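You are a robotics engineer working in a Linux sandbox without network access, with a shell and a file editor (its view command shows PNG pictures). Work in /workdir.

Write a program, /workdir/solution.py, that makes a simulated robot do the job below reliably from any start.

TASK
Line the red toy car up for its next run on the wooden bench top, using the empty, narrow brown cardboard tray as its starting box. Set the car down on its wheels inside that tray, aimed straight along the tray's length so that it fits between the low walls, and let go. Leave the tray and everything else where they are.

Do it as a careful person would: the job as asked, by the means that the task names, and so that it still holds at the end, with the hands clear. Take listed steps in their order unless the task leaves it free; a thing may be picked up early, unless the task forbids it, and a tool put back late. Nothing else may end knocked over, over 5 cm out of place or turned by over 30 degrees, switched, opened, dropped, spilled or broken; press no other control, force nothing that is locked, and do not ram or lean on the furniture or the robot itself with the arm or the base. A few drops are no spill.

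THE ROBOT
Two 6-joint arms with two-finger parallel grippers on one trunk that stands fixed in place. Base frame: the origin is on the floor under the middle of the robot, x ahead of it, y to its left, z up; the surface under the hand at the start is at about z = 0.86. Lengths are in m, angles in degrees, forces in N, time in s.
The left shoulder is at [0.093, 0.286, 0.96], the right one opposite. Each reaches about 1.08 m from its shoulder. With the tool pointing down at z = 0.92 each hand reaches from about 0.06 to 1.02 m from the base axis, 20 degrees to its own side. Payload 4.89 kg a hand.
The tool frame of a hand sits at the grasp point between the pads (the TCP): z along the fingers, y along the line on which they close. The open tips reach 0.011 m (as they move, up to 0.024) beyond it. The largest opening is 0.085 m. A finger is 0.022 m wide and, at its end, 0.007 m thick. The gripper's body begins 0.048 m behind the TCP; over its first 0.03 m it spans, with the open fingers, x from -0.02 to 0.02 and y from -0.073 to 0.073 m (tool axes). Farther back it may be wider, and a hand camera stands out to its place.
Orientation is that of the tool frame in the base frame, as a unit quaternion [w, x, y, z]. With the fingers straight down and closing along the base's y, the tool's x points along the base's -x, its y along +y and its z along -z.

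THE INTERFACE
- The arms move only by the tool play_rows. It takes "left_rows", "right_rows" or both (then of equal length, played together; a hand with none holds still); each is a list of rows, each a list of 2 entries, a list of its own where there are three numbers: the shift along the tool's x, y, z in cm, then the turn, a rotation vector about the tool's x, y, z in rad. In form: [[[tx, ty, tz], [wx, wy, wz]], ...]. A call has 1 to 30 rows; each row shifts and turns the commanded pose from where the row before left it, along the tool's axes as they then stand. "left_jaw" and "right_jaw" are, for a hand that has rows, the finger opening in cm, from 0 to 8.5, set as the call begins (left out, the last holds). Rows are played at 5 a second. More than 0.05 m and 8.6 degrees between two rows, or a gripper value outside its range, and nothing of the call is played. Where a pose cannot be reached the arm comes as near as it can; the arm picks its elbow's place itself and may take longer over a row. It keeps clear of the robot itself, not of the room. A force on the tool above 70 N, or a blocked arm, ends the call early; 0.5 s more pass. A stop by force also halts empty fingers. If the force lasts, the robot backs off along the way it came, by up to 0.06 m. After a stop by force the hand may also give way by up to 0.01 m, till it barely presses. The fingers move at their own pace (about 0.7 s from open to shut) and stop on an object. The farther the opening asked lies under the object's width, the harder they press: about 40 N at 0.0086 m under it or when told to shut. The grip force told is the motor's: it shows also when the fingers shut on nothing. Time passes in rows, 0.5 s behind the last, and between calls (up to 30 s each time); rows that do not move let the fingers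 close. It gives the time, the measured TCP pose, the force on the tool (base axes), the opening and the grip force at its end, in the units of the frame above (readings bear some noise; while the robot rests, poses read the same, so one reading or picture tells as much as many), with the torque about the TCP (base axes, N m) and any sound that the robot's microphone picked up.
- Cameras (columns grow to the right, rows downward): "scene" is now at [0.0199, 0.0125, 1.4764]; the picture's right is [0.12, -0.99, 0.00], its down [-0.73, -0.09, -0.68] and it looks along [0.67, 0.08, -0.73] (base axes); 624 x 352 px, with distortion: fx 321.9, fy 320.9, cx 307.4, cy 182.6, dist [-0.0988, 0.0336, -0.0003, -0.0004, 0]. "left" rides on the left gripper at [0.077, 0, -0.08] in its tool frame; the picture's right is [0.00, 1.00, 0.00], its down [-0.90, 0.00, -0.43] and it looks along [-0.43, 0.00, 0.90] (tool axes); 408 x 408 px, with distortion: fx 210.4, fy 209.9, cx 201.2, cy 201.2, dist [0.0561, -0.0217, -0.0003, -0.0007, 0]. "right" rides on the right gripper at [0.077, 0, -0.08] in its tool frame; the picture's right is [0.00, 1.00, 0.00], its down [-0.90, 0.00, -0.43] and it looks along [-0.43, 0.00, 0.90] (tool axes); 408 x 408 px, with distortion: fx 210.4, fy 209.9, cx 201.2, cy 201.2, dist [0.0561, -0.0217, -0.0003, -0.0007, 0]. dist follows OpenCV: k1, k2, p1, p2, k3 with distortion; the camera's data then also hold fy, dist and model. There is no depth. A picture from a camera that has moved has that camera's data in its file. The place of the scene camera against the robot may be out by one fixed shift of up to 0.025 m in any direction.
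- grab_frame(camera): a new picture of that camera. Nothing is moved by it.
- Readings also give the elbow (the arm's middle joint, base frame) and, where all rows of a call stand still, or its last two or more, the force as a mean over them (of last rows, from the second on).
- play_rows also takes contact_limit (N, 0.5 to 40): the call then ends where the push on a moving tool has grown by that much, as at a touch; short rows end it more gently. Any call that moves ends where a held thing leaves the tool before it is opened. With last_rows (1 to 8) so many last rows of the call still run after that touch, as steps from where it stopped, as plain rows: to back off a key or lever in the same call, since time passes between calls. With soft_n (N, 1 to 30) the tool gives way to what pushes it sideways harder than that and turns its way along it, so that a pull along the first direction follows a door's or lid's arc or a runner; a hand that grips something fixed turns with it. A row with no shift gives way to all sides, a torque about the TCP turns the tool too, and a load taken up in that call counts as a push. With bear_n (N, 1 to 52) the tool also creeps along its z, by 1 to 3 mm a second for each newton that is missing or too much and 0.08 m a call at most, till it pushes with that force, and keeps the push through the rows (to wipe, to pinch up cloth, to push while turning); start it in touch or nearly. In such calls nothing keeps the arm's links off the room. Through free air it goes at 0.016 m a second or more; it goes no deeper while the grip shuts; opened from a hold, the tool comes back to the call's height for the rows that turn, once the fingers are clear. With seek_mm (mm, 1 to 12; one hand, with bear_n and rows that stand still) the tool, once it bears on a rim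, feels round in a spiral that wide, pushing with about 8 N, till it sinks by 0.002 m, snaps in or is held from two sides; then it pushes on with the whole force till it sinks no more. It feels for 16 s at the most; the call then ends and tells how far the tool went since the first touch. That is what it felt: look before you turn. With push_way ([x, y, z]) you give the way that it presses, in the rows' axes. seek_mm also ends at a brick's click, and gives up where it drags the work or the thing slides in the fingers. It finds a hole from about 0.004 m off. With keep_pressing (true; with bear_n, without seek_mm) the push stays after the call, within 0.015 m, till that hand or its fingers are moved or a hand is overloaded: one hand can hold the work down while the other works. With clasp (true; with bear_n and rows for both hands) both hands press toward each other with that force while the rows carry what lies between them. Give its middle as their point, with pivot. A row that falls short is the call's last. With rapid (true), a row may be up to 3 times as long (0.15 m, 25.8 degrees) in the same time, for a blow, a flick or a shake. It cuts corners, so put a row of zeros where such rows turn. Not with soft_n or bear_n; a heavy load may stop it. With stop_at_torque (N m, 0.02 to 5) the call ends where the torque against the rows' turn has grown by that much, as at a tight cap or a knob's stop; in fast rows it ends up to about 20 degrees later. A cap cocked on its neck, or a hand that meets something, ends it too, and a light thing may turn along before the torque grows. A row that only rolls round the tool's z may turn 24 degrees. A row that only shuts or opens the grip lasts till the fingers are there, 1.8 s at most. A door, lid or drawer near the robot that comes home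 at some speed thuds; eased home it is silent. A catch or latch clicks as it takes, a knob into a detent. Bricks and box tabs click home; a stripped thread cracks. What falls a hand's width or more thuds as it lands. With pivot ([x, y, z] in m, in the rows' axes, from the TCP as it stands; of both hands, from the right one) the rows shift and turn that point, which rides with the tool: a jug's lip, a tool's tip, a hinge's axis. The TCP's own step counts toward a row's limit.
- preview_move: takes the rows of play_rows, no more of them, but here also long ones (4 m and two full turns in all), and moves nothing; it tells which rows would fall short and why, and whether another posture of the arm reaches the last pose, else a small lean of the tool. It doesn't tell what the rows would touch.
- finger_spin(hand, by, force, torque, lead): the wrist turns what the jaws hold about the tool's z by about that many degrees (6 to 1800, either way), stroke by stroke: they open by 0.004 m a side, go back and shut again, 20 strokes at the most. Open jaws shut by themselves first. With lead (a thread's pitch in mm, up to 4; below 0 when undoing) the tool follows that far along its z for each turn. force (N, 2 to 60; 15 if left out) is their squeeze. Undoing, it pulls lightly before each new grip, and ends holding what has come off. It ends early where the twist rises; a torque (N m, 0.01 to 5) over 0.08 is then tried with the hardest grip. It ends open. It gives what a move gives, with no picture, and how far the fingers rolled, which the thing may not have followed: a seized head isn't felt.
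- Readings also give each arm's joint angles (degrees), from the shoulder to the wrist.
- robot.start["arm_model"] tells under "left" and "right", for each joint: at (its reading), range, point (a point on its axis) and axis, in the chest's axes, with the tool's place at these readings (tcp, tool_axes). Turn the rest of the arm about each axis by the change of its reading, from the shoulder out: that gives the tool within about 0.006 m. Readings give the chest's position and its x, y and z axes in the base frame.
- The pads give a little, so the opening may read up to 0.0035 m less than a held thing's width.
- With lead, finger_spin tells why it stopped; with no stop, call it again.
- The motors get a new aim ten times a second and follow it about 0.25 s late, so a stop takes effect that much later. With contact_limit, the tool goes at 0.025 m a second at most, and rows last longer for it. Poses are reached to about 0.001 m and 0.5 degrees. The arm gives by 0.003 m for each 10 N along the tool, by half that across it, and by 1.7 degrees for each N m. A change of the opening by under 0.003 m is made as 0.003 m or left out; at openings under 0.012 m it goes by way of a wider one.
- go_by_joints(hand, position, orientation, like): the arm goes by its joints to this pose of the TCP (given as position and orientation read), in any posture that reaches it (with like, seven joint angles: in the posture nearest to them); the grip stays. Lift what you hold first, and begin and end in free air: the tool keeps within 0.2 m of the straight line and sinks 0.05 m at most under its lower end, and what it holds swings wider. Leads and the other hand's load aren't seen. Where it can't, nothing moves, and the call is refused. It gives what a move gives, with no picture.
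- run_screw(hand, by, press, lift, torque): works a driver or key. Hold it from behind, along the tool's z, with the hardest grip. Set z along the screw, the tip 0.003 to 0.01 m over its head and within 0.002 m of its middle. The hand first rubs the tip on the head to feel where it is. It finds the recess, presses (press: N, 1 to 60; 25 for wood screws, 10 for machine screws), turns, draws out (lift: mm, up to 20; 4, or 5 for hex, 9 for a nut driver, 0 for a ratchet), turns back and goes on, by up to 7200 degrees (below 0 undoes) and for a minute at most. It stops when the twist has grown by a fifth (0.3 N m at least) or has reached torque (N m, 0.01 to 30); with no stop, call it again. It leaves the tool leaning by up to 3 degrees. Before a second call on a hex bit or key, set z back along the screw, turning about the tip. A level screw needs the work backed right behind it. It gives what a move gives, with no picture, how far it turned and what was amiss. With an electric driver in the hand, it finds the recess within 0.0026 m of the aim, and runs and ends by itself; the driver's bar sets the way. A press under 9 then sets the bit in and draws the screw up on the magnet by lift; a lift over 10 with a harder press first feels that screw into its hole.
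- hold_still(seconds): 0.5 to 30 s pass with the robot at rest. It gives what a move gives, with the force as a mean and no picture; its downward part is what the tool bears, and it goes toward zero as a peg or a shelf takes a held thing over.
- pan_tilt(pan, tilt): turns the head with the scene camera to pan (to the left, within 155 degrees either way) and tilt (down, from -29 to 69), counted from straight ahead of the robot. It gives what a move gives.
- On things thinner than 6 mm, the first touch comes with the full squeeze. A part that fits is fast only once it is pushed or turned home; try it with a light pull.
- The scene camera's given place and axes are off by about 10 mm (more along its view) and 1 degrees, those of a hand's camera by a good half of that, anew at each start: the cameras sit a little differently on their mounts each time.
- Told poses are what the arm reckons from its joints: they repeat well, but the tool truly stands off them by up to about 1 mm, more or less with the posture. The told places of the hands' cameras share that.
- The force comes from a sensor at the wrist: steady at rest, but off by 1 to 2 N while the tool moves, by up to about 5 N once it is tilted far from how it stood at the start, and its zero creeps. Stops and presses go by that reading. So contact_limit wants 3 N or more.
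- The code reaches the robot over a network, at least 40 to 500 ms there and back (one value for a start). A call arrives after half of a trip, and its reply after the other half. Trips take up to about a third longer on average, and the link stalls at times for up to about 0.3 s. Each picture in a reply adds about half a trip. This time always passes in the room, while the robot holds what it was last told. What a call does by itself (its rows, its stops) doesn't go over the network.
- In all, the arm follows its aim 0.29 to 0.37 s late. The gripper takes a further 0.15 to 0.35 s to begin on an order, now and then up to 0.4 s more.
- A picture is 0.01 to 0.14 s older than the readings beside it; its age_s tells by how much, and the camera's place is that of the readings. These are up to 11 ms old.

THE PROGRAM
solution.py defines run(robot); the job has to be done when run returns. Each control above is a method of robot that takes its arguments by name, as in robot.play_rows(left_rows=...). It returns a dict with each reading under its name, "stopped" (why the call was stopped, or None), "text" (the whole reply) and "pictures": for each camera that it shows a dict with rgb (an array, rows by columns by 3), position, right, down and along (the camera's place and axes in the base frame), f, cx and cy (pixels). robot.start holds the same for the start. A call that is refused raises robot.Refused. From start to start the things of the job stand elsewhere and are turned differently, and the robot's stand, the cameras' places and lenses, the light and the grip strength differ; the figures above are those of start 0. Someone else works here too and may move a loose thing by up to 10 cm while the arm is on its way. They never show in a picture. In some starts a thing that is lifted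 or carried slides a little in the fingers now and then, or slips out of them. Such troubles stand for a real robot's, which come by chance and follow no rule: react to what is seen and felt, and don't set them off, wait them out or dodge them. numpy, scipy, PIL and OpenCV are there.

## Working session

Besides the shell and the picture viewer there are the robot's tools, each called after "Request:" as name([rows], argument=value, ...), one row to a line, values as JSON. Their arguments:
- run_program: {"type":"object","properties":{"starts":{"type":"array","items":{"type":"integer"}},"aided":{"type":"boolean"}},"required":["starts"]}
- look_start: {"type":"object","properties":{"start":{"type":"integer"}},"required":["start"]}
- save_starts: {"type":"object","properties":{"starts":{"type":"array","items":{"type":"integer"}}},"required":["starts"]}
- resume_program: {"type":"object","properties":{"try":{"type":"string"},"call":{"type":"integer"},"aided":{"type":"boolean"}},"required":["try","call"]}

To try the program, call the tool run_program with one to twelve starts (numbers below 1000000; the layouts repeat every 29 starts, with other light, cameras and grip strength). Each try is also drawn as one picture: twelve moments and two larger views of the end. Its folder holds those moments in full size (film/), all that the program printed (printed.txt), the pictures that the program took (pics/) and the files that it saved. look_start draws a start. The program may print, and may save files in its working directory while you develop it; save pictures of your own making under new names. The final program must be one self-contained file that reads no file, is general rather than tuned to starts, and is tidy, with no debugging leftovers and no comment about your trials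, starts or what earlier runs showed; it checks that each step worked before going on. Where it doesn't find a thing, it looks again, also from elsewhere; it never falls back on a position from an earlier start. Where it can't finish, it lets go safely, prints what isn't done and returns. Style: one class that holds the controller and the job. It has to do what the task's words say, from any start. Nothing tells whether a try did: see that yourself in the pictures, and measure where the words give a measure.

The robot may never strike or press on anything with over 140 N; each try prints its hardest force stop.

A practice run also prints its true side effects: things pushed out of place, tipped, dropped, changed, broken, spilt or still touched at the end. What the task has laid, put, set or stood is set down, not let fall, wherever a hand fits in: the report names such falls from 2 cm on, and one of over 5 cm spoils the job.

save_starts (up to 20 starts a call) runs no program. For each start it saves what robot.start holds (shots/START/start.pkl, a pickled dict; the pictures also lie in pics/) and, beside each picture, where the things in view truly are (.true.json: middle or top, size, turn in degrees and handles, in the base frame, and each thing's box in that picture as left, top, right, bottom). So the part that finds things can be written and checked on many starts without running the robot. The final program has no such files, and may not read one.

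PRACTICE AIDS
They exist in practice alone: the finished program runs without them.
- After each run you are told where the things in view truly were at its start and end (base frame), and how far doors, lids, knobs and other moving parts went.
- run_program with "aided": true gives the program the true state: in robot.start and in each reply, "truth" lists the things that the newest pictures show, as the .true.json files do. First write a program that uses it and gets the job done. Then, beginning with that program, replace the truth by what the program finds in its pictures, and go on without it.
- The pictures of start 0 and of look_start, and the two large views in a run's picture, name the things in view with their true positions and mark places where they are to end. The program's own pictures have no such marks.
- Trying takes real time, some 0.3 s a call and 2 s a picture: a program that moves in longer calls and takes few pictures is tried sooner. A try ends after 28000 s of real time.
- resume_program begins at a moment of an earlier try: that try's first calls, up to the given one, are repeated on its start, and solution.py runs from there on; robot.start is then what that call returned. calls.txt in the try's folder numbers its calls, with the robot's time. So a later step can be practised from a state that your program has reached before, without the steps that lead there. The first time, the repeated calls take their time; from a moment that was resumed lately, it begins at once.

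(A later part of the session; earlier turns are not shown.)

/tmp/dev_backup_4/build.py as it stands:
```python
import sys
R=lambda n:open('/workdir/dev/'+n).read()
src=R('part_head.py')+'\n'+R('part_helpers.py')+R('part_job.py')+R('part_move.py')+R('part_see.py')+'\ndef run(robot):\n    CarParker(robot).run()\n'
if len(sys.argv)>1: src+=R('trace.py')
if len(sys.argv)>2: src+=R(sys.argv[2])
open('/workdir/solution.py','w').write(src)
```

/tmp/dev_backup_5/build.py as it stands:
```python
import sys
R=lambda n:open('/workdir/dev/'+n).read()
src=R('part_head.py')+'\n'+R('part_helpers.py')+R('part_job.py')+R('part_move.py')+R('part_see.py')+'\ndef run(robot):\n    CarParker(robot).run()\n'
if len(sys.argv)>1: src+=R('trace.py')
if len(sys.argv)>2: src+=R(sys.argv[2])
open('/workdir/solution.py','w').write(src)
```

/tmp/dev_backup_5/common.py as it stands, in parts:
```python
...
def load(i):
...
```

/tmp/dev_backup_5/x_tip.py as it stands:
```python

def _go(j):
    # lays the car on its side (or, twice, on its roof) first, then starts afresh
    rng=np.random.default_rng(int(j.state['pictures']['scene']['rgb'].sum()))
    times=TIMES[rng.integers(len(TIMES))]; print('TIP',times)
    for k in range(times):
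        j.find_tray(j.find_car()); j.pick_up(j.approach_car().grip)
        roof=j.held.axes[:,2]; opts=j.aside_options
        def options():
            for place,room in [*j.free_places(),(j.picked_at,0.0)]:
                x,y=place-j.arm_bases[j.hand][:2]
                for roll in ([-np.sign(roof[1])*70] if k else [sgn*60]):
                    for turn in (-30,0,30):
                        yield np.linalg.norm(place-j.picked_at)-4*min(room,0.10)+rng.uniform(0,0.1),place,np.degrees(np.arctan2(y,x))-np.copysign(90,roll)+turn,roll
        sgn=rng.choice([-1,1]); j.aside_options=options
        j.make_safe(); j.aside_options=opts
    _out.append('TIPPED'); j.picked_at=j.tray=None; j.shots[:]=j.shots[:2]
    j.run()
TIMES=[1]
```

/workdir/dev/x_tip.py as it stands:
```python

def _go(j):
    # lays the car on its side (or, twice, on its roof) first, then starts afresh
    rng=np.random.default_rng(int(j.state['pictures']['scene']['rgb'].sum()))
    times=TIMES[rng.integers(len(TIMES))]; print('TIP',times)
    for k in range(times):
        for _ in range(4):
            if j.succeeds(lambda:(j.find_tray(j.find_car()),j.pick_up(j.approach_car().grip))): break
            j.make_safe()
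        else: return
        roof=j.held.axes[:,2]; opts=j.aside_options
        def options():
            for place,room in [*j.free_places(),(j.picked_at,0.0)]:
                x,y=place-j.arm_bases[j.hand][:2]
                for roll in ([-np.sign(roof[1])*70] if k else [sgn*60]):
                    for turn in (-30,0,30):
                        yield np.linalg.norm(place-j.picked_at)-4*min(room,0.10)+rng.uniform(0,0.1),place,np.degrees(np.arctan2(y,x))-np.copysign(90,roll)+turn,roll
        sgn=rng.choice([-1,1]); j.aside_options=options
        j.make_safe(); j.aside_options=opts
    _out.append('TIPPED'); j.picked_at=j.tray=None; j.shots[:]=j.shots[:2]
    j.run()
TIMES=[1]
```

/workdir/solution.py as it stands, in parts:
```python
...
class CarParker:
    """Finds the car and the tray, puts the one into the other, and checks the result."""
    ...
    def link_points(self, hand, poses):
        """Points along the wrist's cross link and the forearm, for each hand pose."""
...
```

```bash
cd /workdir/runs && cat 022_start95/trace.txt | grep -v "plan_grip\|sight_car\|fit_tray" | sed 's/TRUE egg tray.*//' | cut -c1-170
```

```text
       pic 0 scene TRUE toy car [0.842, 0.07, 0.891] 14.0 0 
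   6.2 spot_car() car[0.8807 0.0612 0.891 ] yaw 9.1 tilt 0.0 cost 5 ov 0.87
       pic 1 left TRUE toy car [0.842, 0.07, 0.891] 14.0 0 
  10.9 spot_car() car[0.8423 0.0714 0.891 ] yaw 14.9 tilt 0.0 cost 9 ov 0.90
       pic 2 left TRUE toy car [0.842, 0.07, 0.891] 14.0 0 
       pic 3 left TRUE toy car [0.842, 0.07, 0.891] 14.0 0 
  22.6 spot_car() car[0.8446 0.0685 0.891 ] yaw 14.1 tilt 0.0 cost 5 ov 0.91
       pic 4 left TRUE toy car [0.842, 0.07, 0.891] 14.0 0 
  27.2 spot_car() car[0.8406 0.071  0.891 ] yaw 15.3 tilt 0.0 cost 8 ov 0.93
       pic 5 left TRUE toy car [0.842, 0.07, 0.891] 14.0 0 
  29.9 spot_car() car[0.8415 0.0704 0.891 ] yaw 14.5 tilt 0.0 cost 17 ov 0.92
       pic 6 left TRUE toy car [0.842, 0.07, 0.891] 14.0 0 
  35.7 refit_car() car[0.8419 0.0696 0.8896] yaw 14.3 tilt 1.7 cost 12 ov 0.92
  38.8 jaws 0.000 -> gap 0.0380 pose [ 0.841  0.07   0.906 14.364 -0.099  0.128] F [-0.8, 0.5, 0.6]
       pic 7 left TRUE toy car [0.842, 0.07, 0.936] 14.0 0 
  40.6 refit_car() car[0.8419 0.0697 0.9347] yaw 14.5 tilt 1.6 cost 8 ov 0.91
  40.6 refit_car() car[0.8419 0.0697 0.9346] yaw 14.5 tilt 1.6 cost 9 ov 0.91
       pic 8 left TRUE toy car [0.83, 0.079, 0.939] -144.0 0 
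  47.8 refit_car() car[0.8305 0.0807 0.9377] yaw -143.8 tilt 1.7 cost 27 ov 0.84
  47.8 refit_car() car[0.8305 0.0806 0.9377] yaw -143.8 tilt 1.5 cost 28 ov 0.84
  51.4 carry_aside() None
  54.0 STOP stopped in row 9 (left hand): the force on the tool changed by as much as was asked; the c
  54.0 touch_down() None
  55.9 jaws 0.060 -> gap 0.0604 pose [   0.822    0.092    0.909 -143.728   -0.093   59.894] F [-0.6, -1.4, -2.2]
  59.6 jaws 0.085 -> gap 0.0851 pose [   0.781    0.147    0.949 -143.728   -0.093   59.894] F [-0.9, -1.8, -2.1]
  59.6 let_go() None
TIPPED
       pic 9 scene TRUE toy car [0.804, 0.114, 0.889] -146.0 111 
  68.5 spot_car() car[0.8345 0.1035 0.891 ] yaw -147.0 tilt 0.0 cost 50 ov 0.46
       pic 10 left TRUE toy car [0.804, 0.114, 0.889] -146.0 111 
  72.9 spot_car() car[0.8073 0.1166 0.8907] yaw -145.5 tilt 113.7 cost 13 ov 0.56
       pic 11 left TRUE toy car [0.804, 0.114, 0.889] -146.0 111 
       pic 12 left TRUE toy car [0.804, 0.114, 0.889] -146.0 111 
  85.3 spot_car() car[0.8036 0.1115 0.8939] yaw -147.0 tilt 120.4 cost 18 ov 0.75
       pic 13 left TRUE toy car [0.804, 0.114, 0.889] -146.0 111 
  90.5 spot_car() car[0.7988 0.1167 0.9065] yaw -145.3 tilt 118.7 cost 21 ov 0.58
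       pic 14 left TRUE toy car [0.804, 0.114, 0.889] -146.0 111 
  94.1 spot_car() car[0.8017 0.1119 0.8961] yaw -146.3 tilt 119.8 cost 34 ov 0.70
       pic 15 left TRUE toy car [0.804, 0.114, 0.889] -146.0 111 
  97.5 spot_car() car[0.8026 0.1115 0.8948] yaw -145.7 tilt 120.4 cost 31 ov 0.72
       pic 16 left TRUE toy car [0.804, 0.114, 0.889] -146.0 111 
 104.3 refit_car() car[0.8039 0.1114 0.8937] yaw -144.6 tilt 120.1 cost 68 ov 0.65
 107.8 jaws 0.000 -> gap 0.0545 pose [  0.794   0.124   0.907  34.328  -0.033 -29.955] F [-1.8, -0.9, 2.2]
 109.7 STOP stopped in row 4 (left hand): the held thing left the tool; the commanded pose is now the 
 113.6 jaws 0.085 -> gap 0.0851 pose [  0.771   0.156   1.022  34.228   0.212 -29.642] F [-1.2, -0.2, -1.2]
 113.6 let_go() None
       pic 17 scene TRUE toy car [0.794, 0.112, 0.889] -151.0 111 
 120.2 spot_car() car[0.8349 0.1108 0.891 ] yaw 31.2 tilt 0.0 cost 41 ov 0.45
       pic 18 left TRUE toy car [0.794, 0.112, 0.889] -151.0 111 
 125.4 spot_car() car[0.7961 0.1133 0.89  ] yaw -152.2 tilt 112.2 cost 13 ov 0.55
       pic 19 left TRUE toy car [0.794, 0.112, 0.889] -151.0 111 
       pic 20 left TRUE toy car [0.794, 0.112, 0.889] -151.0 111 
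 134.6 spot_car() car[0.7953 0.1088 0.8904] yaw -146.9 tilt 111.7 cost 24 ov 0.75
       pic 21 left TRUE toy car [0.794, 0.112, 0.889] -151.0 111 
 140.1 spot_car() car[0.7909 0.1106 0.8979] yaw -148.6 tilt 125.9 cost 15 ov 0.62
       pic 22 left TRUE toy car [0.794, 0.112, 0.889] -151.0 111 
 144.0 spot_car() car[0.793  0.1099 0.8941] yaw -150.5 tilt 120.6 cost 28 ov 0.75
       pic 23 left TRUE toy car [0.794, 0.112, 0.889] -151.0 111 
 150.4 refit_car() car[0.7934 0.1095 0.8931] yaw -149.6 tilt 120.1 cost 59 ov 0.69
 153.9 jaws 0.000 -> gap 0.0561 pose [  0.785   0.124   0.905  29.358  -0.093 -35.727] F [-0.6, -0.1, -1.0]
       pic 24 left TRUE toy car [0.794, 0.112, 0.934] -150.0 111 
 155.8 refit_car() car[0.7938 0.1095 0.9401] yaw -148.3 tilt 126.1 cost 87 ov 0.70
 155.8 refit_car() car[0.7948 0.1094 0.9398] yaw -147.6 tilt 126.1 cost 86 ov 0.70
       pic 25 left TRUE toy car [0.794, 0.112, 0.942] -150.0 111 
 157.8 refit_car() car[0.7947 0.1091 0.9472] yaw -148.0 tilt 126.1 cost 84 ov 0.70
 157.8 refit_car() car[0.7945 0.1092 0.9472] yaw -147.9 tilt 126.1 cost 85 ov 0.70
       pic 26 left TRUE toy car [0.848, 0.118, 0.937] 74.0 76 
 164.5 refit_car() car[0.845  0.1205 0.9415] yaw 76.9 tilt 91.0 cost 54 ov 0.81
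 164.5 refit_car() car[0.8452 0.1212 0.9424] yaw 76.0 tilt 91.0 cost 52 ov 0.82
       pic 27 left TRUE toy car [0.851, 0.118, 0.934] 69.0 76 
 166.5 refit_car() car[0.8474 0.1209 0.9387] yaw 70.9 tilt 90.3 cost 52 ov 0.82
 166.5 refit_car() car[0.8478 0.1213 0.9395] yaw 70.1 tilt 90.3 cost 49 ov 0.83
 169.8 carry_aside() None
 172.6 STOP stopped in row 9 (left hand): the force on the tool changed by as much as was asked; the c
 172.6 touch_down() None
 174.4 jaws 0.078 -> gap 0.0779 pose [   0.839    0.124    0.914 -110.576    0.206   55.105] F [-1.9, -2.0, -1.6]
 177.9 jaws 0.085 -> gap 0.0848 pose [   0.778    0.147    0.96  -110.677    0.153   55.061] F [-1.7, -2.1, -0.9]
 177.9 let_go() None
       pic 28 scene TRUE toy car [0.844, 0.12, 0.891] 69.0 0 
 185.8 spot_car() car[0.8886 0.1158 0.891 ] yaw 67.7 tilt 0.0 cost 9 ov 0.80
       pic 29 left TRUE toy car [0.844, 0.12, 0.891] 69.0 0 
 191.3 spot_car() car[0.8448 0.1221 0.891 ] yaw 69.7 tilt 0.0 cost 21 ov 0.84
       pic 30 left TRUE toy car [0.844, 0.12, 0.891] 69.0 0 
       pic 31 left TRUE toy car [0.844, 0.12, 0.891] 69.0 0 
 199.9 spot_car() car[0.8467 0.1192 0.891 ] yaw 69.2 tilt 0.0 cost 12 ov 0.86
       pic 32 left TRUE toy car [0.844, 0.12, 0.891] 69.0 0 
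 204.1 spot_car() car[0.8428 0.1196 0.891 ] yaw 69.0 tilt 0.0 cost 26 ov 0.86
       pic 33 left TRUE toy car [0.844, 0.12, 0.891] 69.0 0 
 206.9 spot_car() car[0.8436 0.1196 0.891 ] yaw 69.0 tilt 0.0 cost 28 ov 0.84
       pic 34 left TRUE toy car [0.844, 0.12, 0.891] 69.0 0 
 212.5 refit_car() car[0.8445 0.1198 0.8888] yaw 68.7 tilt 0.4 cost 6 ov 0.80
 215.3 jaws 0.000 -> gap 0.0380 pose [ 0.844  0.12   0.906 68.651  0.189 -0.129] F [-0.3, 0.4, 0.7]
       pic 35 left TRUE toy car [0.844, 0.12, 0.937] 69.0 1 
 217.2 refit_car() car[0.8438 0.1198 0.9362] yaw 69.3 tilt 0.4 cost 16 ov 0.80
 217.2 refit_car() car[0.8438 0.1197 0.9364] yaw 69.3 tilt 0.1 cost 17 ov 0.80
 220.1 STOP stopped in row 5 (left hand): the held thing left the tool; the commanded pose is now the 
 224.2 jaws 0.085 -> gap 0.0851 pose [ 0.786  0.199  1.032 71.448  0.16   0.026] F [-0.7, 0.2, -0.6]
 224.2 let_go() None
       pic 36 scene TRUE toy car [0.794, 0.183, 0.891] 62.0 0 
 230.5 spot_car() car[0.8371 0.1815 0.891 ] yaw 61.2 tilt 0.0 cost 8 ov 0.82
       pic 37 left TRUE toy car [0.794, 0.183, 0.891] 62.0 0 
 234.9 spot_car() car[0.7928 0.185  0.891 ] yaw 63.0 tilt 0.0 cost 15 ov 0.88
       pic 38 left TRUE toy car [0.794, 0.183, 0.891] 62.0 0 
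       pic 39 left TRUE toy car [0.794, 0.183, 0.891] 62.0 0 
 242.6 spot_car() car[0.7949 0.1821 0.891 ] yaw 63.3 tilt 0.0 cost 20 ov 0.86
       pic 40 left TRUE toy car [0.794, 0.183, 0.891] 62.0 0 
 246.6 spot_car() car[0.792  0.1833 0.891 ] yaw 62.7 tilt 0.0 cost 28 ov 0.84
       pic 41 left TRUE toy car [0.794, 0.183, 0.891] 62.0 0 
 249.5 spot_car() car[0.7933 0.1826 0.891 ] yaw 62.6 tilt 0.0 cost 28 ov 0.84
       pic 42 left TRUE toy car [0.794, 0.183, 0.891] 62.0 0 
 255.3 refit_car() car[0.7942 0.1827 0.8893] yaw 62.6 tilt 0.5 cost 7 ov 0.79
 259.0 jaws 0.000 -> gap 0.0380 pose [ 0.793  0.182  0.906 62.262 -0.276 -0.235] F [-0.9, 0.8, 0.9]
 260.9 STOP stopped in row 4 (left hand): the held thing left the tool; the commanded pose is now the 
 265.2 jaws 0.085 -> gap 0.0851 pose [ 0.793  0.183  1.031 62.674  0.098 -0.06 ] F [-0.3, 0.1, -0.2]
 265.2 let_go() None
       pic 43 scene TRUE toy car [0.794, 0.185, 0.891] 61.0 0 
 271.7 spot_car() car[0.836  0.1826 0.891 ] yaw 60.2 tilt 0.0 cost 8 ov 0.83
       pic 44 left TRUE toy car [0.794, 0.185, 0.891] 61.0 0 
 276.1 spot_car() car[0.7931 0.1863 0.891 ] yaw 61.8 tilt 0.0 cost 15 ov 0.86
       pic 45 left TRUE toy car [0.794, 0.185, 0.891] 61.0 0 
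       pic 46 left TRUE toy car [0.794, 0.185, 0.891] 61.0 0 
 283.7 spot_car() car[0.7949 0.1839 0.891 ] yaw 61.9 tilt 0.0 cost 21 ov 0.87
       pic 47 left TRUE toy car [0.794, 0.185, 0.891] 61.0 0 
 287.6 spot_car() car[0.7921 0.1846 0.891 ] yaw 61.4 tilt 0.0 cost 24 ov 0.85
       pic 48 left TRUE toy car [0.794, 0.185, 0.891] 61.0 0 
 290.6 spot_car() car[0.793  0.1844 0.891 ] yaw 61.6 tilt 0.0 cost 28 ov 0.84
       pic 49 left TRUE toy car [0.794, 0.185, 0.891] 61.0 0 
 296.4 refit_car() car[0.7939 0.1846 0.8893] yaw 61.1 tilt 0.2 cost 9 ov 0.79
 300.3 jaws 0.000 -> gap 0.0380 pose [ 0.792  0.185  0.906 61.593 -0.138  0.216] F [-0.4, 0.6, 0.4]
       pic 50 left TRUE toy car [0.793, 0.185, 0.936] 62.0 0 
 302.1 refit_car() car[0.7937 0.1854 0.9358] yaw 61.7 tilt 0.3 cost 16 ov 0.80
 302.1 refit_car() car[0.7937 0.1854 0.9359] yaw 61.8 tilt 0.5 cost 17 ov 0.80
       pic 51 left TRUE toy car [0.772, 0.216, 0.937] 66.0 0 
 304.4 refit_car() car[0.7719 0.2155 0.9358] yaw 66.0 tilt 0.2 cost 15 ov 0.78
 304.4 refit_car() car[0.7719 0.2155 0.9359] yaw 65.9 tilt 0.5 cost 15 ov 0.78
       pic 52 left TRUE toy car [0.75, 0.247, 0.937] 70.0 0 
 306.6 refit_car() car[0.7502 0.2464 0.9358] yaw 70.1 tilt 0.3 cost 14 ov 0.75
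 306.6 refit_car() car[0.7502 0.2463 0.9359] yaw 70.0 tilt 0.6 cost 15 ov 0.75
       pic 53 left TRUE toy car [0.728, 0.276, 0.939] 74.0 0 
 308.7 refit_car() car[0.7278 0.2763 0.9376] yaw 74.0 tilt 0.5 cost 18 ov 0.75
 308.7 refit_car() car[0.7277 0.2762 0.9377] yaw 74.1 tilt 0.8 cost 19 ov 0.75
 308.7 tray_has_moved() False
       pic 54 left TRUE toy car [0.718, 0.245, 0.939] 74.0 0 
 311.5 refit_car() car[0.7183 0.2452 0.9376] yaw 74.0 tilt 0.4 cost 17 ov 0.75
 311.5 refit_car() car[0.7183 0.2452 0.9376] yaw 74.1 tilt 0.6 cost 17 ov 0.75
       pic 55 left TRUE toy car [0.714, 0.229, 0.938] 74.0 1 
 313.4 refit_car() car[0.7142 0.2284 0.9367] yaw 74.2 tilt 0.6 cost 21 ov 0.75
 313.4 refit_car() car[0.7142 0.2283 0.9368] yaw 74.2 tilt 1.1 cost 21 ov 0.75
 313.4 tray_has_moved() False
 319.9 STOP stopped in row 14 (left hand): the force on the tool changed by as much as was asked; the 
 319.9 touch_down() None
       pic 56 left TRUE toy car [0.713, 0.229, 0.895] 74.0 0 
 319.9 refit_car() car[0.7131 0.2284 0.8939] yaw 73.9 tilt 0.3 cost 20 ov 0.75
 319.9 refit_car() car[0.7131 0.2284 0.894 ] yaw 73.9 tilt 0.5 cost 21 ov 0.74
 319.9 tray_has_moved() False
 322.9 jaws 0.060 -> gap 0.0604 pose [ 0.713  0.228  0.91  73.74  -0.115  0.229] F [0.0, 0.4, 0.5]
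 326.8 jaws 0.085 -> gap 0.0851 pose [ 0.714  0.227  0.99  73.74  -0.115  0.229] F [-0.9, 0.5, -0.3]
 326.8 let_go() None
       pic 57 left TRUE toy car [0.713, 0.229, 0.895] 74.0 0 
 328.2 spot_car() car[0.7114 0.2257 0.894 ] yaw -105.7 tilt 0.0 cost 13 ov 0.86
 328.2 shows_parked() True
```

View /workdir/runs/022_start95/film.png

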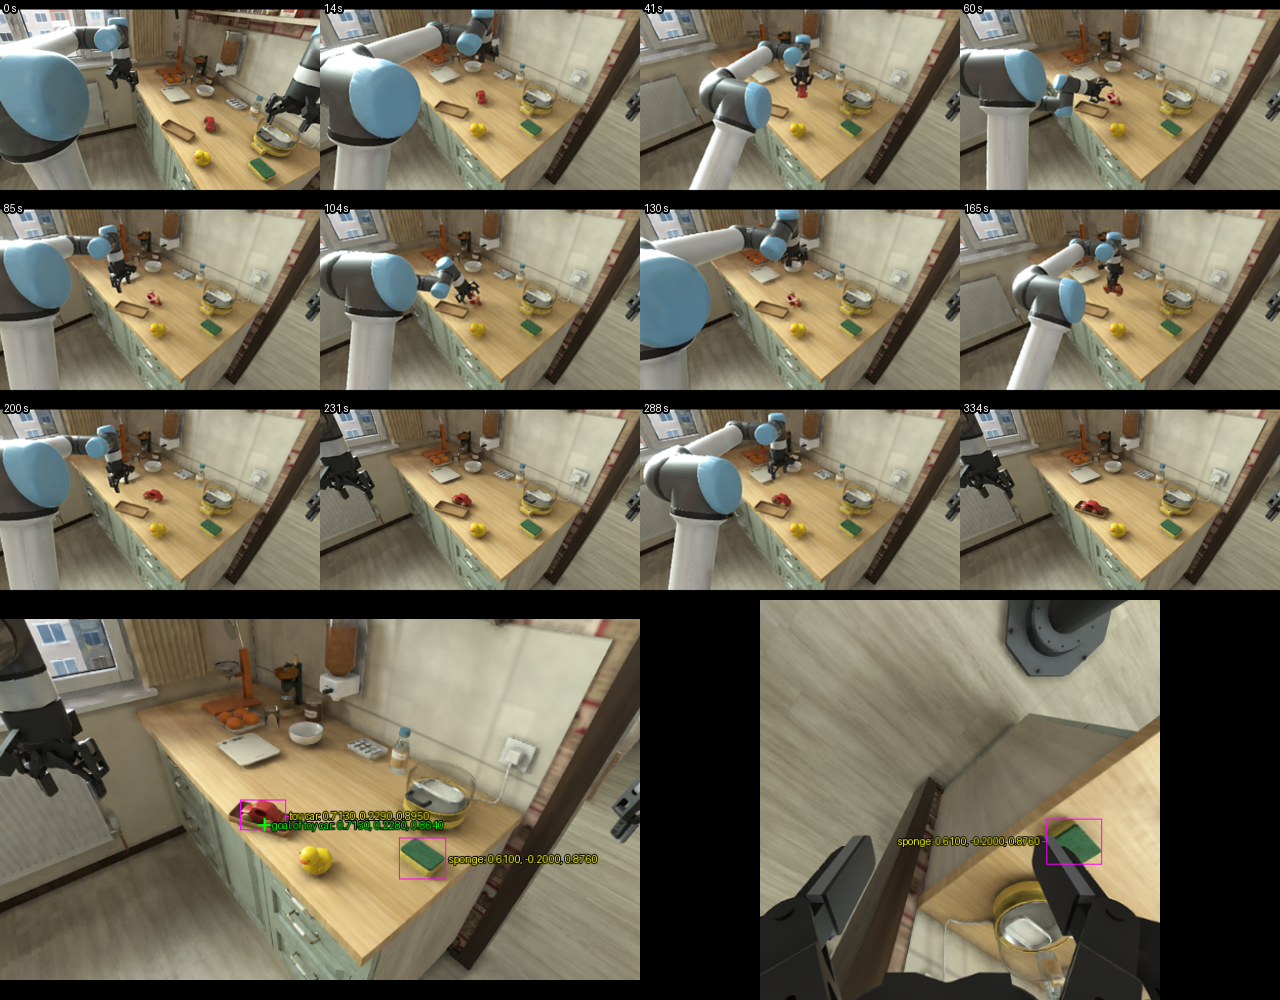

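```bash
cd /workdir/dev && sed -i 's/^TIMES=\[1\]/TIMES=[2]/' x_tip.py && python3 build.py dev x_tip.py && cat x_drop.py
```

```text
def _go(j):
    rng=np.random.default_rng(int(j.state['pictures']['scene']['rgb'].sum()))
    lim=rng.uniform(-0.036,0.01); done=[]
    orig=j.follow
    def follow(hand,poses,**o):
        if not done and j.held is not None and j.tray_distance(j.car)<lim+0.012 and np.linalg.norm(poses[-1][:2]-j.pose(hand)[:2])>0.008:
            done.append(1); _out.append('DROP'); 
            orig(hand,poses,**{hand+'_jaw':4.6}); j.set_jaws(0.0); return True
        return orig(hand,poses,**o)
    j.follow=follow
    j.run()
```

Request:
run_program(starts=[92,96,97], aided=true)

```text
start 92: the program ran to its end; ended at 357 s after 195 calls; force stops 0; side effects: none; picture: runs/023_start92/film.png
truly, at the start (base frame, m): toy car middle [0.87, 0.013, 0.891], turned 154.0 degrees; egg tray top [0.756, 0.163, 0.864], turned 81.0 degrees; sponge middle [0.61, -0.2, 0.876]; egg boiler start button middle [0.753, -0.185, 0.894], slid to -0.0 (shut 0.0, open 0.002); egg boiler lid middle [0.813, -0.262, 0.974], turned to -0.0 degrees (shut 0.0, open 105.0); rubber duck middle [0.566, 0.057, 0.898], turned 135.0 degrees; egg boiler middle [0.813, -0.262, 0.897], turned -135.0 degrees; egg tray middle [0.756, 0.163, 0.871], turned 81.0 degrees
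truly, at the end (base frame, m): toy car middle [0.772, 0.141, 0.895], turned 82.0 degrees; egg tray top [0.772, 0.138, 0.864], turned 82.0 degrees; sponge middle [0.61, -0.2, 0.876]
truly, parts that move: egg boiler start button slides from 0 (shut) to 2 (open) mm: -0 at the start, -0 to -0 on the way, -0 at the end; egg boiler lid turns from 0 (shut) to 105 (open) degrees: -0 at the start, -0 to -0 on the way, -0 at the end; right bench top drawer slides from 0 (shut) to 520 (open) mm: 0 at the start, 0 to 0 on the way, 0 at the end; right bench middle drawer slides from 0 (shut) to 520 (open) mm: 0 at the start, 0 to 0 on the way, 0 at the end
TIP 2
Setback: the fingers met something on the way to the car
Setback: stopped in row 4 (left hand): the held thing left the tool; the commanded pose is now the measured one
Setback: stopped in row 10 (left hand): the arm was blocked; the commanded pose is now the measured one
Setback: stopped in row 4 (left hand): the held thing left the tool; the commanded pose is now the measured one
Setback: the car has fallen over and has to be stood up first
Done: the car stands on its wheels in the tray, along its length.

start 96: the program ran to its end; ended at 293 s after 138 calls; force stops 0; side effects: none; picture: runs/023_start96/film.png
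truly, at the start (base frame, m): toy car middle [0.939, -0.038, 0.891], turned -12.0 degrees; egg tray top [0.803, 0.187, 0.864], turned 16.0 degrees; sponge middle [0.61, -0.2, 0.876]; egg boiler start button middle [0.753, -0.185, 0.894], slid to -0.0 (shut 0.0, open 0.002); egg boiler lid middle [0.813, -0.262, 0.974], turned to -0.0 degrees (shut 0.0, open 105.0); rubber duck middle [0.6, 0.023, 0.898], turned 135.0 degrees; egg boiler middle [0.813, -0.262, 0.897], turned -135.0 degrees; egg tray middle [0.803, 0.187, 0.871], turned 16.0 degrees
truly, at the end (base frame, m): toy car middle [0.803, 0.186, 0.895], turned -165.0 degrees; sponge middle [0.61, -0.2, 0.876]
truly, parts that move: egg boiler start button slides from 0 (shut) to 2 (open) mm: -0 at the start, -0 to -0 on the way, -0 at the end; egg boiler lid turns from 0 (shut) to 105 (open) degrees: -0 at the start, -0 to -0 on the way, -0 at the end; right bench top drawer slides from 0 (shut) to 520 (open) mm: 0 at the start, 0 to 0 on the way, 0 at the end; buckwheat dispenser crank turns from 0 (shut) to 360 (open) degrees: 0 at the start, 0 to 0 on the way, 0 at the end; right bench middle drawer slides from 0 (shut) to 520 (open) mm: 0 at the start, 0 to 0 on the way, 0 at the end; kitchen scale tare button slides from 0 (shut) to 2 (open) mm: -0 at the start, -0 to -0 on the way, -0 at the end
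TIP 2
Setback: stopped in row 11 (left hand): the arm was blocked (forearm on something outside); the commanded pose is now the measured one
Setback: the car has fallen over and has to be stood up first
Done: the car stands on its wheels in the tray, along its length.

start 97: the program ran to its end; ended at 335 s after 185 calls; force stops 0; side effects: none; picture: runs/023_start97/film.png
truly, at the start (base frame, m): toy car middle [0.798, 0.001, 0.891], turned 48.0 degrees; egg tray top [0.668, 0.231, 0.864], turned -172.0 degrees; sponge middle [0.575, -0.165, 0.876]; rubber duck middle [0.594, 0.028, 0.898], turned 135.0 degrees; egg tray middle [0.668, 0.231, 0.871], turned -172.0 degrees; egg boiler start button middle [0.718, -0.149, 0.894], slid to -0.0 (shut 0.0, open 0.002); egg boiler lid middle [0.778, -0.227, 0.974], turned to -0.0 degrees (shut 0.0, open 105.0)
truly, at the end (base frame, m): toy car middle [0.673, 0.236, 0.895], turned 10.0 degrees; sponge middle [0.575, -0.165, 0.876]
truly, parts that move: egg boiler start button slides from 0 (shut) to 2 (open) mm: -0 at the start, -0 to -0 on the way, -0 at the end; egg boiler lid turns from 0 (shut) to 105 (open) degrees: -0 at the start, -0 to -0 on the way, -0 at the end; right bench top drawer slides from 0 (shut) to 520 (open) mm: 0 at the start, 0 to 0 on the way, 0 at the end; buckwheat dispenser crank turns from 0 (shut) to 360 (open) degrees: 0 at the start, 0 to 0 on the way, 0 at the end
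TIP 2
Setback: the car is no longer where it was
Setback: stopped in row 10 (left hand): the arm was blocked (forearm on something outside); the commanded pose is now the measured one
Setback: the car has fallen over and has to be stood up first
Done: the car stands on its wheels in the tray, along its length.
```

```bash
cd /workdir/runs && for r in 023_start92 023_start96 023_start97; do echo $r; grep -h "jaws\|TIPPED\|STOP\|carry_aside" $r/trace.txt | cut -c1-150; done; cd ../dev; python3 - <<'E'
import pickle,glob,numpy as np,importlib.util
spec=importlib.util.spec_from_file_location('sol','/workdir/solution.py'); S=importlib.util.module_from_spec(spec); spec.loader.exec_module(S)
np.set_printoptions(precision=3,suppress=True,linewidth=200)
for f in sorted(glob.glob('/workdir/runs/02[23]_start*')):
    d=pickle.load(open(f+'/log.pkl','rb'))
    J=S.CarParker.__new__(S.CarParker); chest=np.array(d['start']['chest position']); J.arm_bases={h:chest+d['start']['arm_model'][h]['point'][0] for h in S.SIDE}
    for hand,P,held,k in d['poses']:
        z=J.link_points(hand,P)[...,2]-0.86
        if z.min()<0.12: print(f[-11:],k,'start',P[0],'end',P[-1],'link z first',z[:,0],'last',z[:,-1])
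E
```

```text
023_start92
  35.1 jaws 0.000 -> gap 0.0379 pose [  0.866   0.015   0.907 -26.034   5.26    0.157] F [-0.7, 0.6, 0.3]
  42.6 carry_aside() None
  44.9 STOP stopped in row 8 (left hand): the force on the tool changed by as much as was asked; the c
  46.4 jaws 0.060 -> gap 0.0605 pose [  0.82   -0.01    0.912  30.271   5.247 -60.13 ] F [0.2, -0.6, -0.6]
  49.4 jaws 0.085 -> gap 0.0852 pose [  0.78    0.046   0.952  30.271   5.247 -60.13 ] F [0.5, -0.7, -0.3]
  83.9 STOP stopped in row 11 (left hand): the force on the tool changed by as much as was asked; the 
  86.3 jaws 0.085 -> gap 0.0852 pose [  0.776   0.071   0.979  29.016   0.069 -36.51 ] F [0.1, -1.1, -0.4]
 128.3 jaws 0.000 -> gap 0.0528 pose [   0.81     0.025    0.912 -150.234   -0.325   25.791] F [0.2, -0.5, 2.1]
 129.8 STOP stopped in row 4 (left hand): the held thing left the tool; the commanded pose is now the 
 133.3 jaws 0.085 -> gap 0.0852 pose [   0.792    0.055    1.029 -150.04     0.03    25.591] F [-0.3, -1.1, -0.3]
 168.3 jaws 0.000 -> gap 0.0528 pose [  0.813   0.019   0.914  47.347   0.107 -27.719] F [-0.1, -0.3, 2.6]
 177.0 STOP stopped in row 10 (left hand): the arm was blocked; the commanded pose is now the measured
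 179.4 STOP stopped in row 5 (left hand): the arm was blocked (forearm on something outside); the comm
 180.9 jaws 0.074 -> gap 0.0749 pose [  0.778  -0.039   0.932  24.744   1.95  -68.971] F [0.7, -0.4, -1.1]
 183.8 jaws 0.085 -> gap 0.0852 pose [  0.744   0.027   0.961  24.744   1.95  -68.971] F [1.2, -0.7, -1.1]
TIPPED
 231.6 jaws 0.000 -> gap 0.0540 pose [  0.802  -0.076   0.912  55.812   0.311 -31.425] F [-0.3, -0.4, -0.2]
 233.2 STOP stopped in row 4 (left hand): the held thing left the tool; the commanded pose is now the 
 236.6 jaws 0.085 -> gap 0.0852 pose [  0.768  -0.053   1.026  55.945   0.014 -31.131] F [-0.3, -0.7, -0.2]
 272.6 jaws 0.000 -> gap 0.0535 pose [   0.814   -0.102    0.913 -117.465   -0.038    7.669] F [-0.1, -0.5, 0.0]
 284.9 carry_aside() None
 287.0 STOP stopped in row 8 (left hand): the force on the tool changed by as much as was asked; the c
 288.6 jaws 0.075 -> gap 0.0751 pose [  0.701  -0.051   0.918  38.24    0.428 -55.223] F [0.1, -1.0, 0.0]
 291.6 jaws 0.085 -> gap 0.0852 pose [  0.66   -0.      0.964  38.24    0.428 -55.223] F [0.5, -0.3, 0.0]
 324.3 jaws 0.000 -> gap 0.0379 pose [   0.701   -0.045    0.907 -139.811  -10.171   -0.069] F [0.2, -0.4, 0.5]
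 339.8 STOP stopped in row 11 (right hand): the force on the tool changed by as much as was asked; the
 341.9 jaws 0.060 -> gap 0.0605 pose [  0.77    0.14    0.918 -97.992  -9.852   0.207] F [0.1, -0.8, 0.3]
 345.1 jaws 0.085 -> gap 0.0852 pose [  0.768   0.125   0.997 -97.924  -9.784   0.299] F [0.2, -0.2, -0.5]
023_start96
  40.6 jaws 0.000 -> gap 0.0380 pose [  0.932  -0.037   0.907 168.699 -20.134  -0.025] F [0.6, -0.4, -0.2]
  59.8 carry_aside() None
  62.5 STOP stopped in row 9 (right hand): the force on the tool changed by as much as was asked; the 
  64.1 jaws 0.060 -> gap 0.0604 pose [  0.734  -0.067   0.91  -92.649 -20.403  59.831] F [2.1, 1.2, -2.6]
  67.7 jaws 0.085 -> gap 0.0852 pose [  0.668  -0.092   0.948 -92.649 -20.403  59.831] F [2.8, 1.3, -2.6]
 129.9 jaws 0.000 -> gap 0.0540 pose [  0.691  -0.063   0.909 -86.245   0.195  30.86 ] F [0.7, 0.9, -0.7]
 141.8 STOP stopped in row 11 (left hand): the arm was blocked (forearm on something outside); the com
 143.6 STOP stopped in row 5 (left hand): the arm was blocked (forearm on something outside); the comm
 145.4 jaws 0.076 -> gap 0.0760 pose [   0.741   -0.04     0.92  -157.142   -2.995   68.741] F [-0.3, 0.5, -0.2]
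 149.0 jaws 0.085 -> gap 0.0852 pose [   0.709    0.028    0.946 -156.915   -2.867   68.638] F [-0.3, 0.8, -0.3]
TIPPED
 195.1 jaws 0.000 -> gap 0.0544 pose [  0.754  -0.073   0.909  43.445   0.089 -31.785] F [0.3, 0.4, 0.0]
 209.3 carry_aside() None
 211.8 STOP stopped in row 9 (left hand): the force on the tool changed by as much as was asked; the c
 213.4 jaws 0.076 -> gap 0.0764 pose [   0.778   -0.013    0.917 -120.804    0.328   55.024] F [0.1, 0.7, -1.6]
 216.9 jaws 0.085 -> gap 0.0852 pose [   0.722    0.02     0.964 -120.804    0.328   55.024] F [1.1, 0.7, -1.4]
 256.7 jaws 0.000 -> gap 0.0380 pose [ 0.789 -0.025  0.906 58.153  0.145 -0.212] F [0.0, 0.5, 1.0]
 278.2 STOP stopped in row 14 (left hand): the force on the tool changed by as much as was asked; the 
 281.0 jaws 0.060 -> gap 0.0604 pose [ 0.802  0.186  0.91  15.287  0.212 -0.144] F [0.3, 0.8, 0.3]
 284.8 jaws 0.085 -> gap 0.0852 pose [ 0.802  0.186  0.99  15.287  0.212 -0.144] F [-0.4, 1.0, 0.3]
023_start97
  35.5 jaws 0.000 -> gap 0.0380 pose [ 0.799  0.002  0.906 48.309 -0.022  0.512] F [0.5, 1.3, -0.3]
  49.3 carry_aside() None
  51.8 STOP stopped in row 9 (left hand): the force on the tool changed by as much as was asked; the c
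  53.4 jaws 0.060 -> gap 0.0603 pose [   0.802    0.032    0.909 -148.313   -0.354   59.954] F [-1.2, -0.6, 0.8]
  56.9 jaws 0.085 -> gap 0.0853 pose [   0.765    0.09     0.949 -148.313   -0.354   59.954] F [-0.1, -1.3, 1.1]
 187.5 jaws 0.000 -> gap 0.0564 pose [  0.777   0.069   0.907  31.144   0.023 -40.449] F [-0.4, -0.8, 2.5]
 197.4 STOP stopped in row 10 (left hand): the arm was blocked (forearm on something outside); the com
 199.0 STOP stopped in row 5 (left hand): the arm was blocked (forearm on something outside); the comm
 200.6 jaws 0.077 -> gap 0.0767 pose [  0.761   0.081   0.926  29.854   3.956 -67.065] F [-1.1, -1.0, 0.4]
 203.8 jaws 0.085 -> gap 0.0853 pose [  0.72    0.142   0.955  30.409   3.322 -67.005] F [-0.9, -0.8, 0.4]
TIPPED
 251.0 jaws 0.000 -> gap 0.0541 pose [  0.774   0.054   0.907  40.548  -0.075 -32.018] F [0.4, -0.8, 3.0]
 263.8 carry_aside() None
 266.1 STOP stopped in row 8 (left hand): the force on the tool changed by as much as was asked; the c
 267.5 jaws 0.075 -> gap 0.0757 pose [   0.779    0.044    0.918 -117.295    0.091   54.598] F [-0.5, -0.3, 1.0]
 270.5 jaws 0.085 -> gap 0.0853 pose [   0.721    0.075    0.964 -117.295    0.091   54.598] F [0.3, -0.2, 1.2]
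 302.1 jaws 0.000 -> gap 0.0380 pose [ 0.778  0.041  0.906 61.338  0.018  0.256] F [0.8, 1.4, -0.2]
 323.0 STOP stopped in row 12 (left hand): the force on the tool changed by as much as was asked; the 
 325.6 jaws 0.060 -> gap 0.0603 pose [ 0.673  0.236  0.916 10.441  0.01   0.114] F [0.7, 1.0, -0.1]
 328.8 jaws 0.085 -> gap 0.0853 pose [ 0.673  0.236  0.996 10.555  0.011  0.114] F [0.5, 1.2, -0.4]
022_start91 9 start [   0.891    0.161    0.954 -107.406    0.136    0.185] end [   0.875    0.165    0.927 -107.387    0.      60.   ] link z first [0.335 0.335 0.335 0.331 0.326] last [0.102 0.102 0.102 0.161 0.219]
022_start91 9 start [   0.874    0.166    0.927 -107.012    0.44    59.838] end [   0.874    0.166    0.89  -107.012    0.44    59.838] link z first [0.103 0.103 0.103 0.161 0.22 ] last [0.066 0.066 0.066 0.127 0.189]
022_start91 9 start [   0.874    0.166    0.91  -107.514   -0.247   59.969] end [   0.808    0.186    0.95  -107.514   -0.247   59.969] link z first [0.085 0.085 0.085 0.145 0.206] last [0.125 0.125 0.125 0.188 0.251]
022_start91 19 start [  0.896   0.183   0.933  74.711  -0.377 -55.024] end [  0.896   0.183   0.89   74.711  -0.377 -55.024] link z first [0.13  0.13  0.13  0.184 0.237] last [0.087 0.087 0.087 0.145 0.203]
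022_start94 9 start [   0.831    0.061    0.958 -144.943   -0.219    0.069] end [   0.821    0.072    0.927 -145.067    0.      60.   ] link z first [0.339 0.339 0.339 0.34  0.342] last [0.114 0.114 0.114 0.171 0.228]
022_start94 9 start [   0.821    0.072    0.926 -144.661    0.246   59.972] end [   0.821    0.072    0.89  -144.661    0.246   59.972] link z first [0.114 0.114 0.114 0.171 0.228] last [0.078 0.078 0.078 0.138 0.198]
022_start94 9 start [   0.822    0.072    0.908 -144.865    0.042   60.169] end [   0.782    0.129    0.948 -144.865    0.042   60.169] link z first [0.095 0.095 0.095 0.153 0.212] last [0.139 0.139 0.139 0.199 0.258]
022_start94 19 start [   0.838    0.098    0.93  -111.617    0.343   54.978] end [   0.838    0.098    0.89  -111.617    0.343   54.978] link z first [0.128 0.128 0.128 0.184 0.241] last [0.088 0.088 0.088 0.148 0.209]
022_start94 19 start [   0.839    0.098    0.921 -111.939    0.068   55.021] end [   0.778    0.122    0.967 -111.939    0.068   55.021] link z first [0.119 0.119 0.119 0.176 0.234] last [0.165 0.165 0.165 0.223 0.282]
022_start95 9 start [   0.831    0.08     0.954 -143.782   -0.038    0.253] end [   0.822    0.092    0.926 -143.815    0.      60.   ] link z first [0.336 0.336 0.336 0.34  0.344] last [0.114 0.114 0.114 0.172 0.229]
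022_start95 9 start [   0.822    0.091    0.926 -143.824   -0.19    59.745] end [   0.822    0.091    0.89  -143.824   -0.19    59.745] link z first [0.115 0.115 0.115 0.173 0.23 ] last [0.079 0.079 0.079 0.14  0.201]
022_start95 9 start [   0.822    0.092    0.909 -143.728   -0.093   59.894] end [   0.781    0.148    0.949 -143.728   -0.093   59.894] link z first [0.097 0.097 0.097 0.157 0.216] last [0.142 0.142 0.142 0.202 0.262]
022_start95 28 start [   0.839    0.124    0.934 -110.976   -0.076   54.964] end [   0.839    0.124    0.89  -110.976   -0.076   54.964] link z first [0.132 0.132 0.132 0.189 0.246] last [0.088 0.088 0.088 0.149 0.211]
022_start95 28 start [   0.839    0.124    0.914 -110.576    0.206   55.105] end [   0.778    0.148    0.96  -110.576    0.206   55.105] link z first [0.111 0.111 0.111 0.17  0.23 ] last [0.157 0.157 0.157 0.217 0.278]
023_start92 9 start [ 0.828 -0.021  0.954 30.411  5.117  0.035] end [  0.82   -0.01    0.926  30.258   5.    -60.   ] link z first [0.329 0.329 0.329 0.323 0.317] last [0.107 0.107 0.107 0.162 0.216]
023_start92 9 start [  0.82   -0.01    0.926  30.972   4.491 -59.941] end [  0.82   -0.01    0.89   30.972   4.491 -59.941] link z first [0.108 0.108 0.108 0.163 0.217] last [0.072 0.072 0.072 0.13  0.187]
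023_start92 9 start [  0.82   -0.011   0.912  30.271   5.247 -60.13 ] end [  0.779   0.045   0.951  30.271   5.247 -60.13 ] link z first [0.093 0.093 0.093 0.148 0.204] last [0.135 0.135 0.135 0.193 0.251]
023_start92 34 start [ 0.788 -0.056  0.967 26.959  0.254 -0.415] end [  0.778  -0.039   0.914  26.677   0.    -70.   ] link z first [0.349 0.349 0.349 0.342 0.335] last [0.05  0.05  0.05  0.111 0.171]
023_start92 34 start [  0.776  -0.039   0.919  25.963   0.57  -68.864] end [  0.776  -0.039   0.89   25.963   0.57  -68.864] link z first [0.062 0.062 0.062 0.122 0.182] last [0.033 0.033 0.033 0.095 0.157]
023_start92 34 start [  0.777  -0.039   0.932  24.744   1.95  -68.971] end [  0.744   0.027   0.961  24.744   1.95  -68.971] link z first [0.074 0.074 0.074 0.133 0.191] last [0.106 0.106 0.106 0.168 0.23 ]
023_start92 34 start [  0.744   0.027   0.961  24.744   1.95  -68.971] end [  0.744   0.027   1.09   24.744   1.95  -68.971] link z first [0.107 0.107 0.107 0.168 0.23 ] last [0.236 0.236 0.236 0.282 0.328]
023_start92 52 start [  0.701  -0.051   0.934  38.072   0.516 -55.24 ] end [  0.701  -0.051   0.89   38.072   0.516 -55.24 ] link z first [0.135 0.135 0.135 0.195 0.255] last [0.091 0.091 0.091 0.155 0.22 ]
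023_start92 52 start [  0.701  -0.051   0.918  38.24    0.428 -55.223] end [  0.66    0.      0.964  38.24    0.428 -55.223] link z first [0.119 0.119 0.119 0.181 0.242] last [0.166 0.166 0.166 0.228 0.289]
023_start96 11 start [  0.75   -0.068   0.956 -92.426 -19.875   0.233] end [  0.734  -0.067   0.927 -92.441 -20.     60.   ] link z first [0.315 0.315 0.315 0.341 0.367] last [0.092 0.092 0.092 0.16  0.227]
023_start96 11 start [  0.734  -0.067   0.927 -92.649 -20.403  59.831] end [  0.734  -0.067   0.89  -92.649 -20.403  59.831] link z first [0.093 0.093 0.093 0.16  0.228] last [0.056 0.056 0.056 0.126 0.197]
023_start96 11 start [  0.734  -0.067   0.91  -92.649 -20.403  59.831] end [  0.668  -0.092   0.947 -92.649 -20.403  59.831] link z first [0.075 0.075 0.075 0.144 0.213] last [0.113 0.113 0.113 0.184 0.254]
023_start96 11 start [  0.668  -0.091   0.948 -92.649 -20.403  59.831] end [  0.668  -0.091   1.09  -92.649 -20.403  59.831] link z first [0.114 0.114 0.114 0.184 0.254] last [0.256 0.256 0.256 0.308 0.359]
023_start96 23 start [   0.748   -0.055    0.96  -154.93     0.087   -0.137] end [   0.741   -0.04     0.913 -154.819    0.      70.   ] link z first [0.342 0.342 0.342 0.346 0.35 ] last [0.05  0.05  0.05  0.114 0.178]
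023_start96 23 start [   0.74    -0.04     0.917 -155.623   -1.334   68.367] end [   0.74    -0.04     0.89  -155.623   -1.334   68.367] link z first [0.063 0.063 0.063 0.126 0.189] last [0.035 0.035 0.035 0.101 0.166]
023_start96 23 start [   0.741   -0.04     0.92  -157.142   -2.995   68.741] end [   0.708    0.027    0.949 -157.142   -2.995   68.741] link z first [0.063 0.063 0.063 0.126 0.189] last [0.096 0.096 0.096 0.161 0.227]
023_start96 23 start [   0.709    0.028    0.946 -156.915   -2.867   68.638] end [   0.709    0.028    1.09  -156.915   -2.867   68.638] link z first [0.094 0.094 0.094 0.16  0.226] last [0.238 0.238 0.238 0.286 0.335]
023_start96 33 start [   0.778   -0.013    0.933 -120.663    0.385   54.771] end [   0.778   -0.013    0.89  -120.663    0.385   54.771] link z first [0.132 0.132 0.132 0.189 0.245] last [0.089 0.089 0.089 0.149 0.21 ]
023_start96 33 start [   0.778   -0.013    0.917 -120.804    0.328   55.024] end [   0.722    0.021    0.963 -120.804    0.328   55.024] link z first [0.115 0.115 0.115 0.173 0.231] last [0.161 0.161 0.161 0.22  0.28 ]
023_start97 10 start [   0.809    0.019    0.953 -147.952   -0.11     0.032] end [   0.802    0.032    0.925 -148.069    0.      60.   ] link z first [0.334 0.334 0.334 0.337 0.339] last [0.113 0.113 0.113 0.17  0.227]
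023_start97 10 start [   0.801    0.032    0.926 -148.424   -0.545   59.981] end [   0.801    0.032    0.89  -148.424   -0.545   59.981] link z first [0.113 0.113 0.113 0.17  0.228] last [0.077 0.077 0.077 0.138 0.198]
023_start97 10 start [   0.802    0.032    0.909 -148.313   -0.354   59.954] end [   0.765    0.091    0.949 -148.313   -0.354   59.954] link z first [0.096 0.096 0.096 0.155 0.214] last [0.141 0.141 0.141 0.2   0.26 ]
023_start97 40 start [ 0.767  0.065  0.961 33.245 -0.033 -0.11 ] end [  0.757   0.08    0.913  33.116   0.    -70.   ] link z first [0.343 0.343 0.343 0.356 0.369] last [0.052 0.052 0.052 0.12  0.188]
023_start97 40 start [  0.759   0.08    0.924  31.806   1.506 -66.59 ] end [  0.759   0.08    0.89   31.806   1.506 -66.59 ] link z first [0.08  0.08  0.08  0.146 0.212] last [0.046 0.046 0.046 0.114 0.183]
023_start97 40 start [  0.761   0.081   0.926  29.854   3.956 -67.065] end [  0.72    0.142   0.957  29.854   3.956 -67.065] link z first [0.078 0.078 0.078 0.144 0.21 ] last [0.115 0.115 0.115 0.182 0.249]
023_start97 40 start [  0.72    0.142   0.955  30.409   3.322 -67.005] end [  0.72    0.142   1.09   30.409   3.322 -67.005] link z first [0.113 0.113 0.113 0.18  0.248] last [0.248 0.248 0.248 0.299 0.349]
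023_start97 53 start [   0.778    0.044    0.933 -117.295    0.091   54.598] end [   0.778    0.044    0.89  -117.295    0.091   54.598] link z first [0.133 0.133 0.133 0.192 0.251] last [0.089 0.089 0.089 0.153 0.216]
023_start97 53 start [   0.779    0.044    0.918 -117.295    0.091   54.598] end [   0.721    0.074    0.964 -117.295    0.091   54.598] link z first [0.117 0.117 0.117 0.178 0.239] last [0.164 0.164 0.164 0.225 0.286]
```

```bash
cd /workdir/runs && for r in 023_start92 023_start97 022_start91 022_start94 022_start95 023_start96; do echo $r; grep -o "pic [0-9]* .*TRUE egg tray.*\|TIPPED" $r/trace.txt | sed 's/ \(left\|right\|scene\).*TRUE egg tray//' | uniq -f2; done; cd ../dev; python3 summ.py 022; python3 summ.py 023
```

```text
023_start92
pic 0 [0.756, 0.163, 0.864] 81.0 
pic 16 [0.759, 0.158, 0.864] 81.0 
pic 24 [0.765, 0.146, 0.864] 82.0 
pic 31 [0.772, 0.138, 0.864] 82.0 
TIPPED
pic 34 [0.772, 0.138, 0.864] 82.0 
023_start97
pic 0 [0.668, 0.231, 0.864] -172.0 
TIPPED
pic 40 [0.673, 0.235, 0.863] -169.0 
022_start91
pic 0 [0.839, 0.308, 0.864] -133.0 
TIPPED
pic 9 [0.839, 0.308, 0.864] -133.0 
022_start94
pic 0 [0.676, 0.228, 0.864] 133.0 
TIPPED
pic 9 [0.676, 0.228, 0.864] 133.0 
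022_start95
pic 0 [0.715, 0.228, 0.864] 73.0 
TIPPED
pic 9 [0.715, 0.228, 0.864] 73.0 
023_start96
pic 0 [0.803, 0.187, 0.864] 16.0 
TIPPED
pic 23 [0.803, 0.187, 0.864] 16.0 
022_start91 pics 35 hang (15, 19) clr [0.73, 0.74, 0.84, 0.76] [0.71, 0.73, 0.73, 0.76] spotcost 58 minov 0.46 corr 0
      clear duck 19@19 ('left cost -12', '74.889  0.     0.')
022_start94 pics 41 hang (14, 16) clr [0.85, 0.76, 0.92, 0.67] [0.82, 0.83, 0.85, 0.91] spotcost 46 minov 0.41 corr 0
      clear duck 18@19 ('left cost -10', '67.404  0.     0.')
022_start95 pics 58 hang (15, 16) clr [0.63, 0.69, 0.48, 0.54, 0.52] [0.64, 0.62, 0.66, 0.63, 0.69, 0.68, 0.56] spotcost 50 minov 0.65 corr 0
      clear duck 49@28 ('left cost -13', '61.35   0.     0.')
023_start92 pics 68 hang (15, 21) clr [0.69, 0.53, 0.76, 0.52] [0.69, 0.66, 0.65, 0.69, 0.67, 0.67, 0.69, 0.58] spotcost 106 minov 0.42 corr 0 MOVED egg tray pic17 [ 0.003 -0.005  0.   ]
      clear boiler 5@49 duck -10@52 ('right cost -1', '219.998 -10.      0.')
023_start96 pics 49 hang (16, 17) clr [0.69, 0.64, 0.75, 0.44] [0.68, 0.67, 0.7, 0.69, 0.58] spotcost 35 minov 0.67 corr 0
      clear boiler 25@11 duck -7@11 ('left cost -11', '58.417  0.     0.')
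023_start97 pics 71 hang (15, 21) clr [0.7, 0.73, 0.8, 0.63] [0.73, 0.71, 0.73, 0.72, 0.7, 0.74] spotcost 70 minov 0.46 corr 0 MOVED egg tray pic41 [ 0.006  0.004 -0.001]
      clear duck 25@40 ('left cost -10', '60.977  0.     0.')
```

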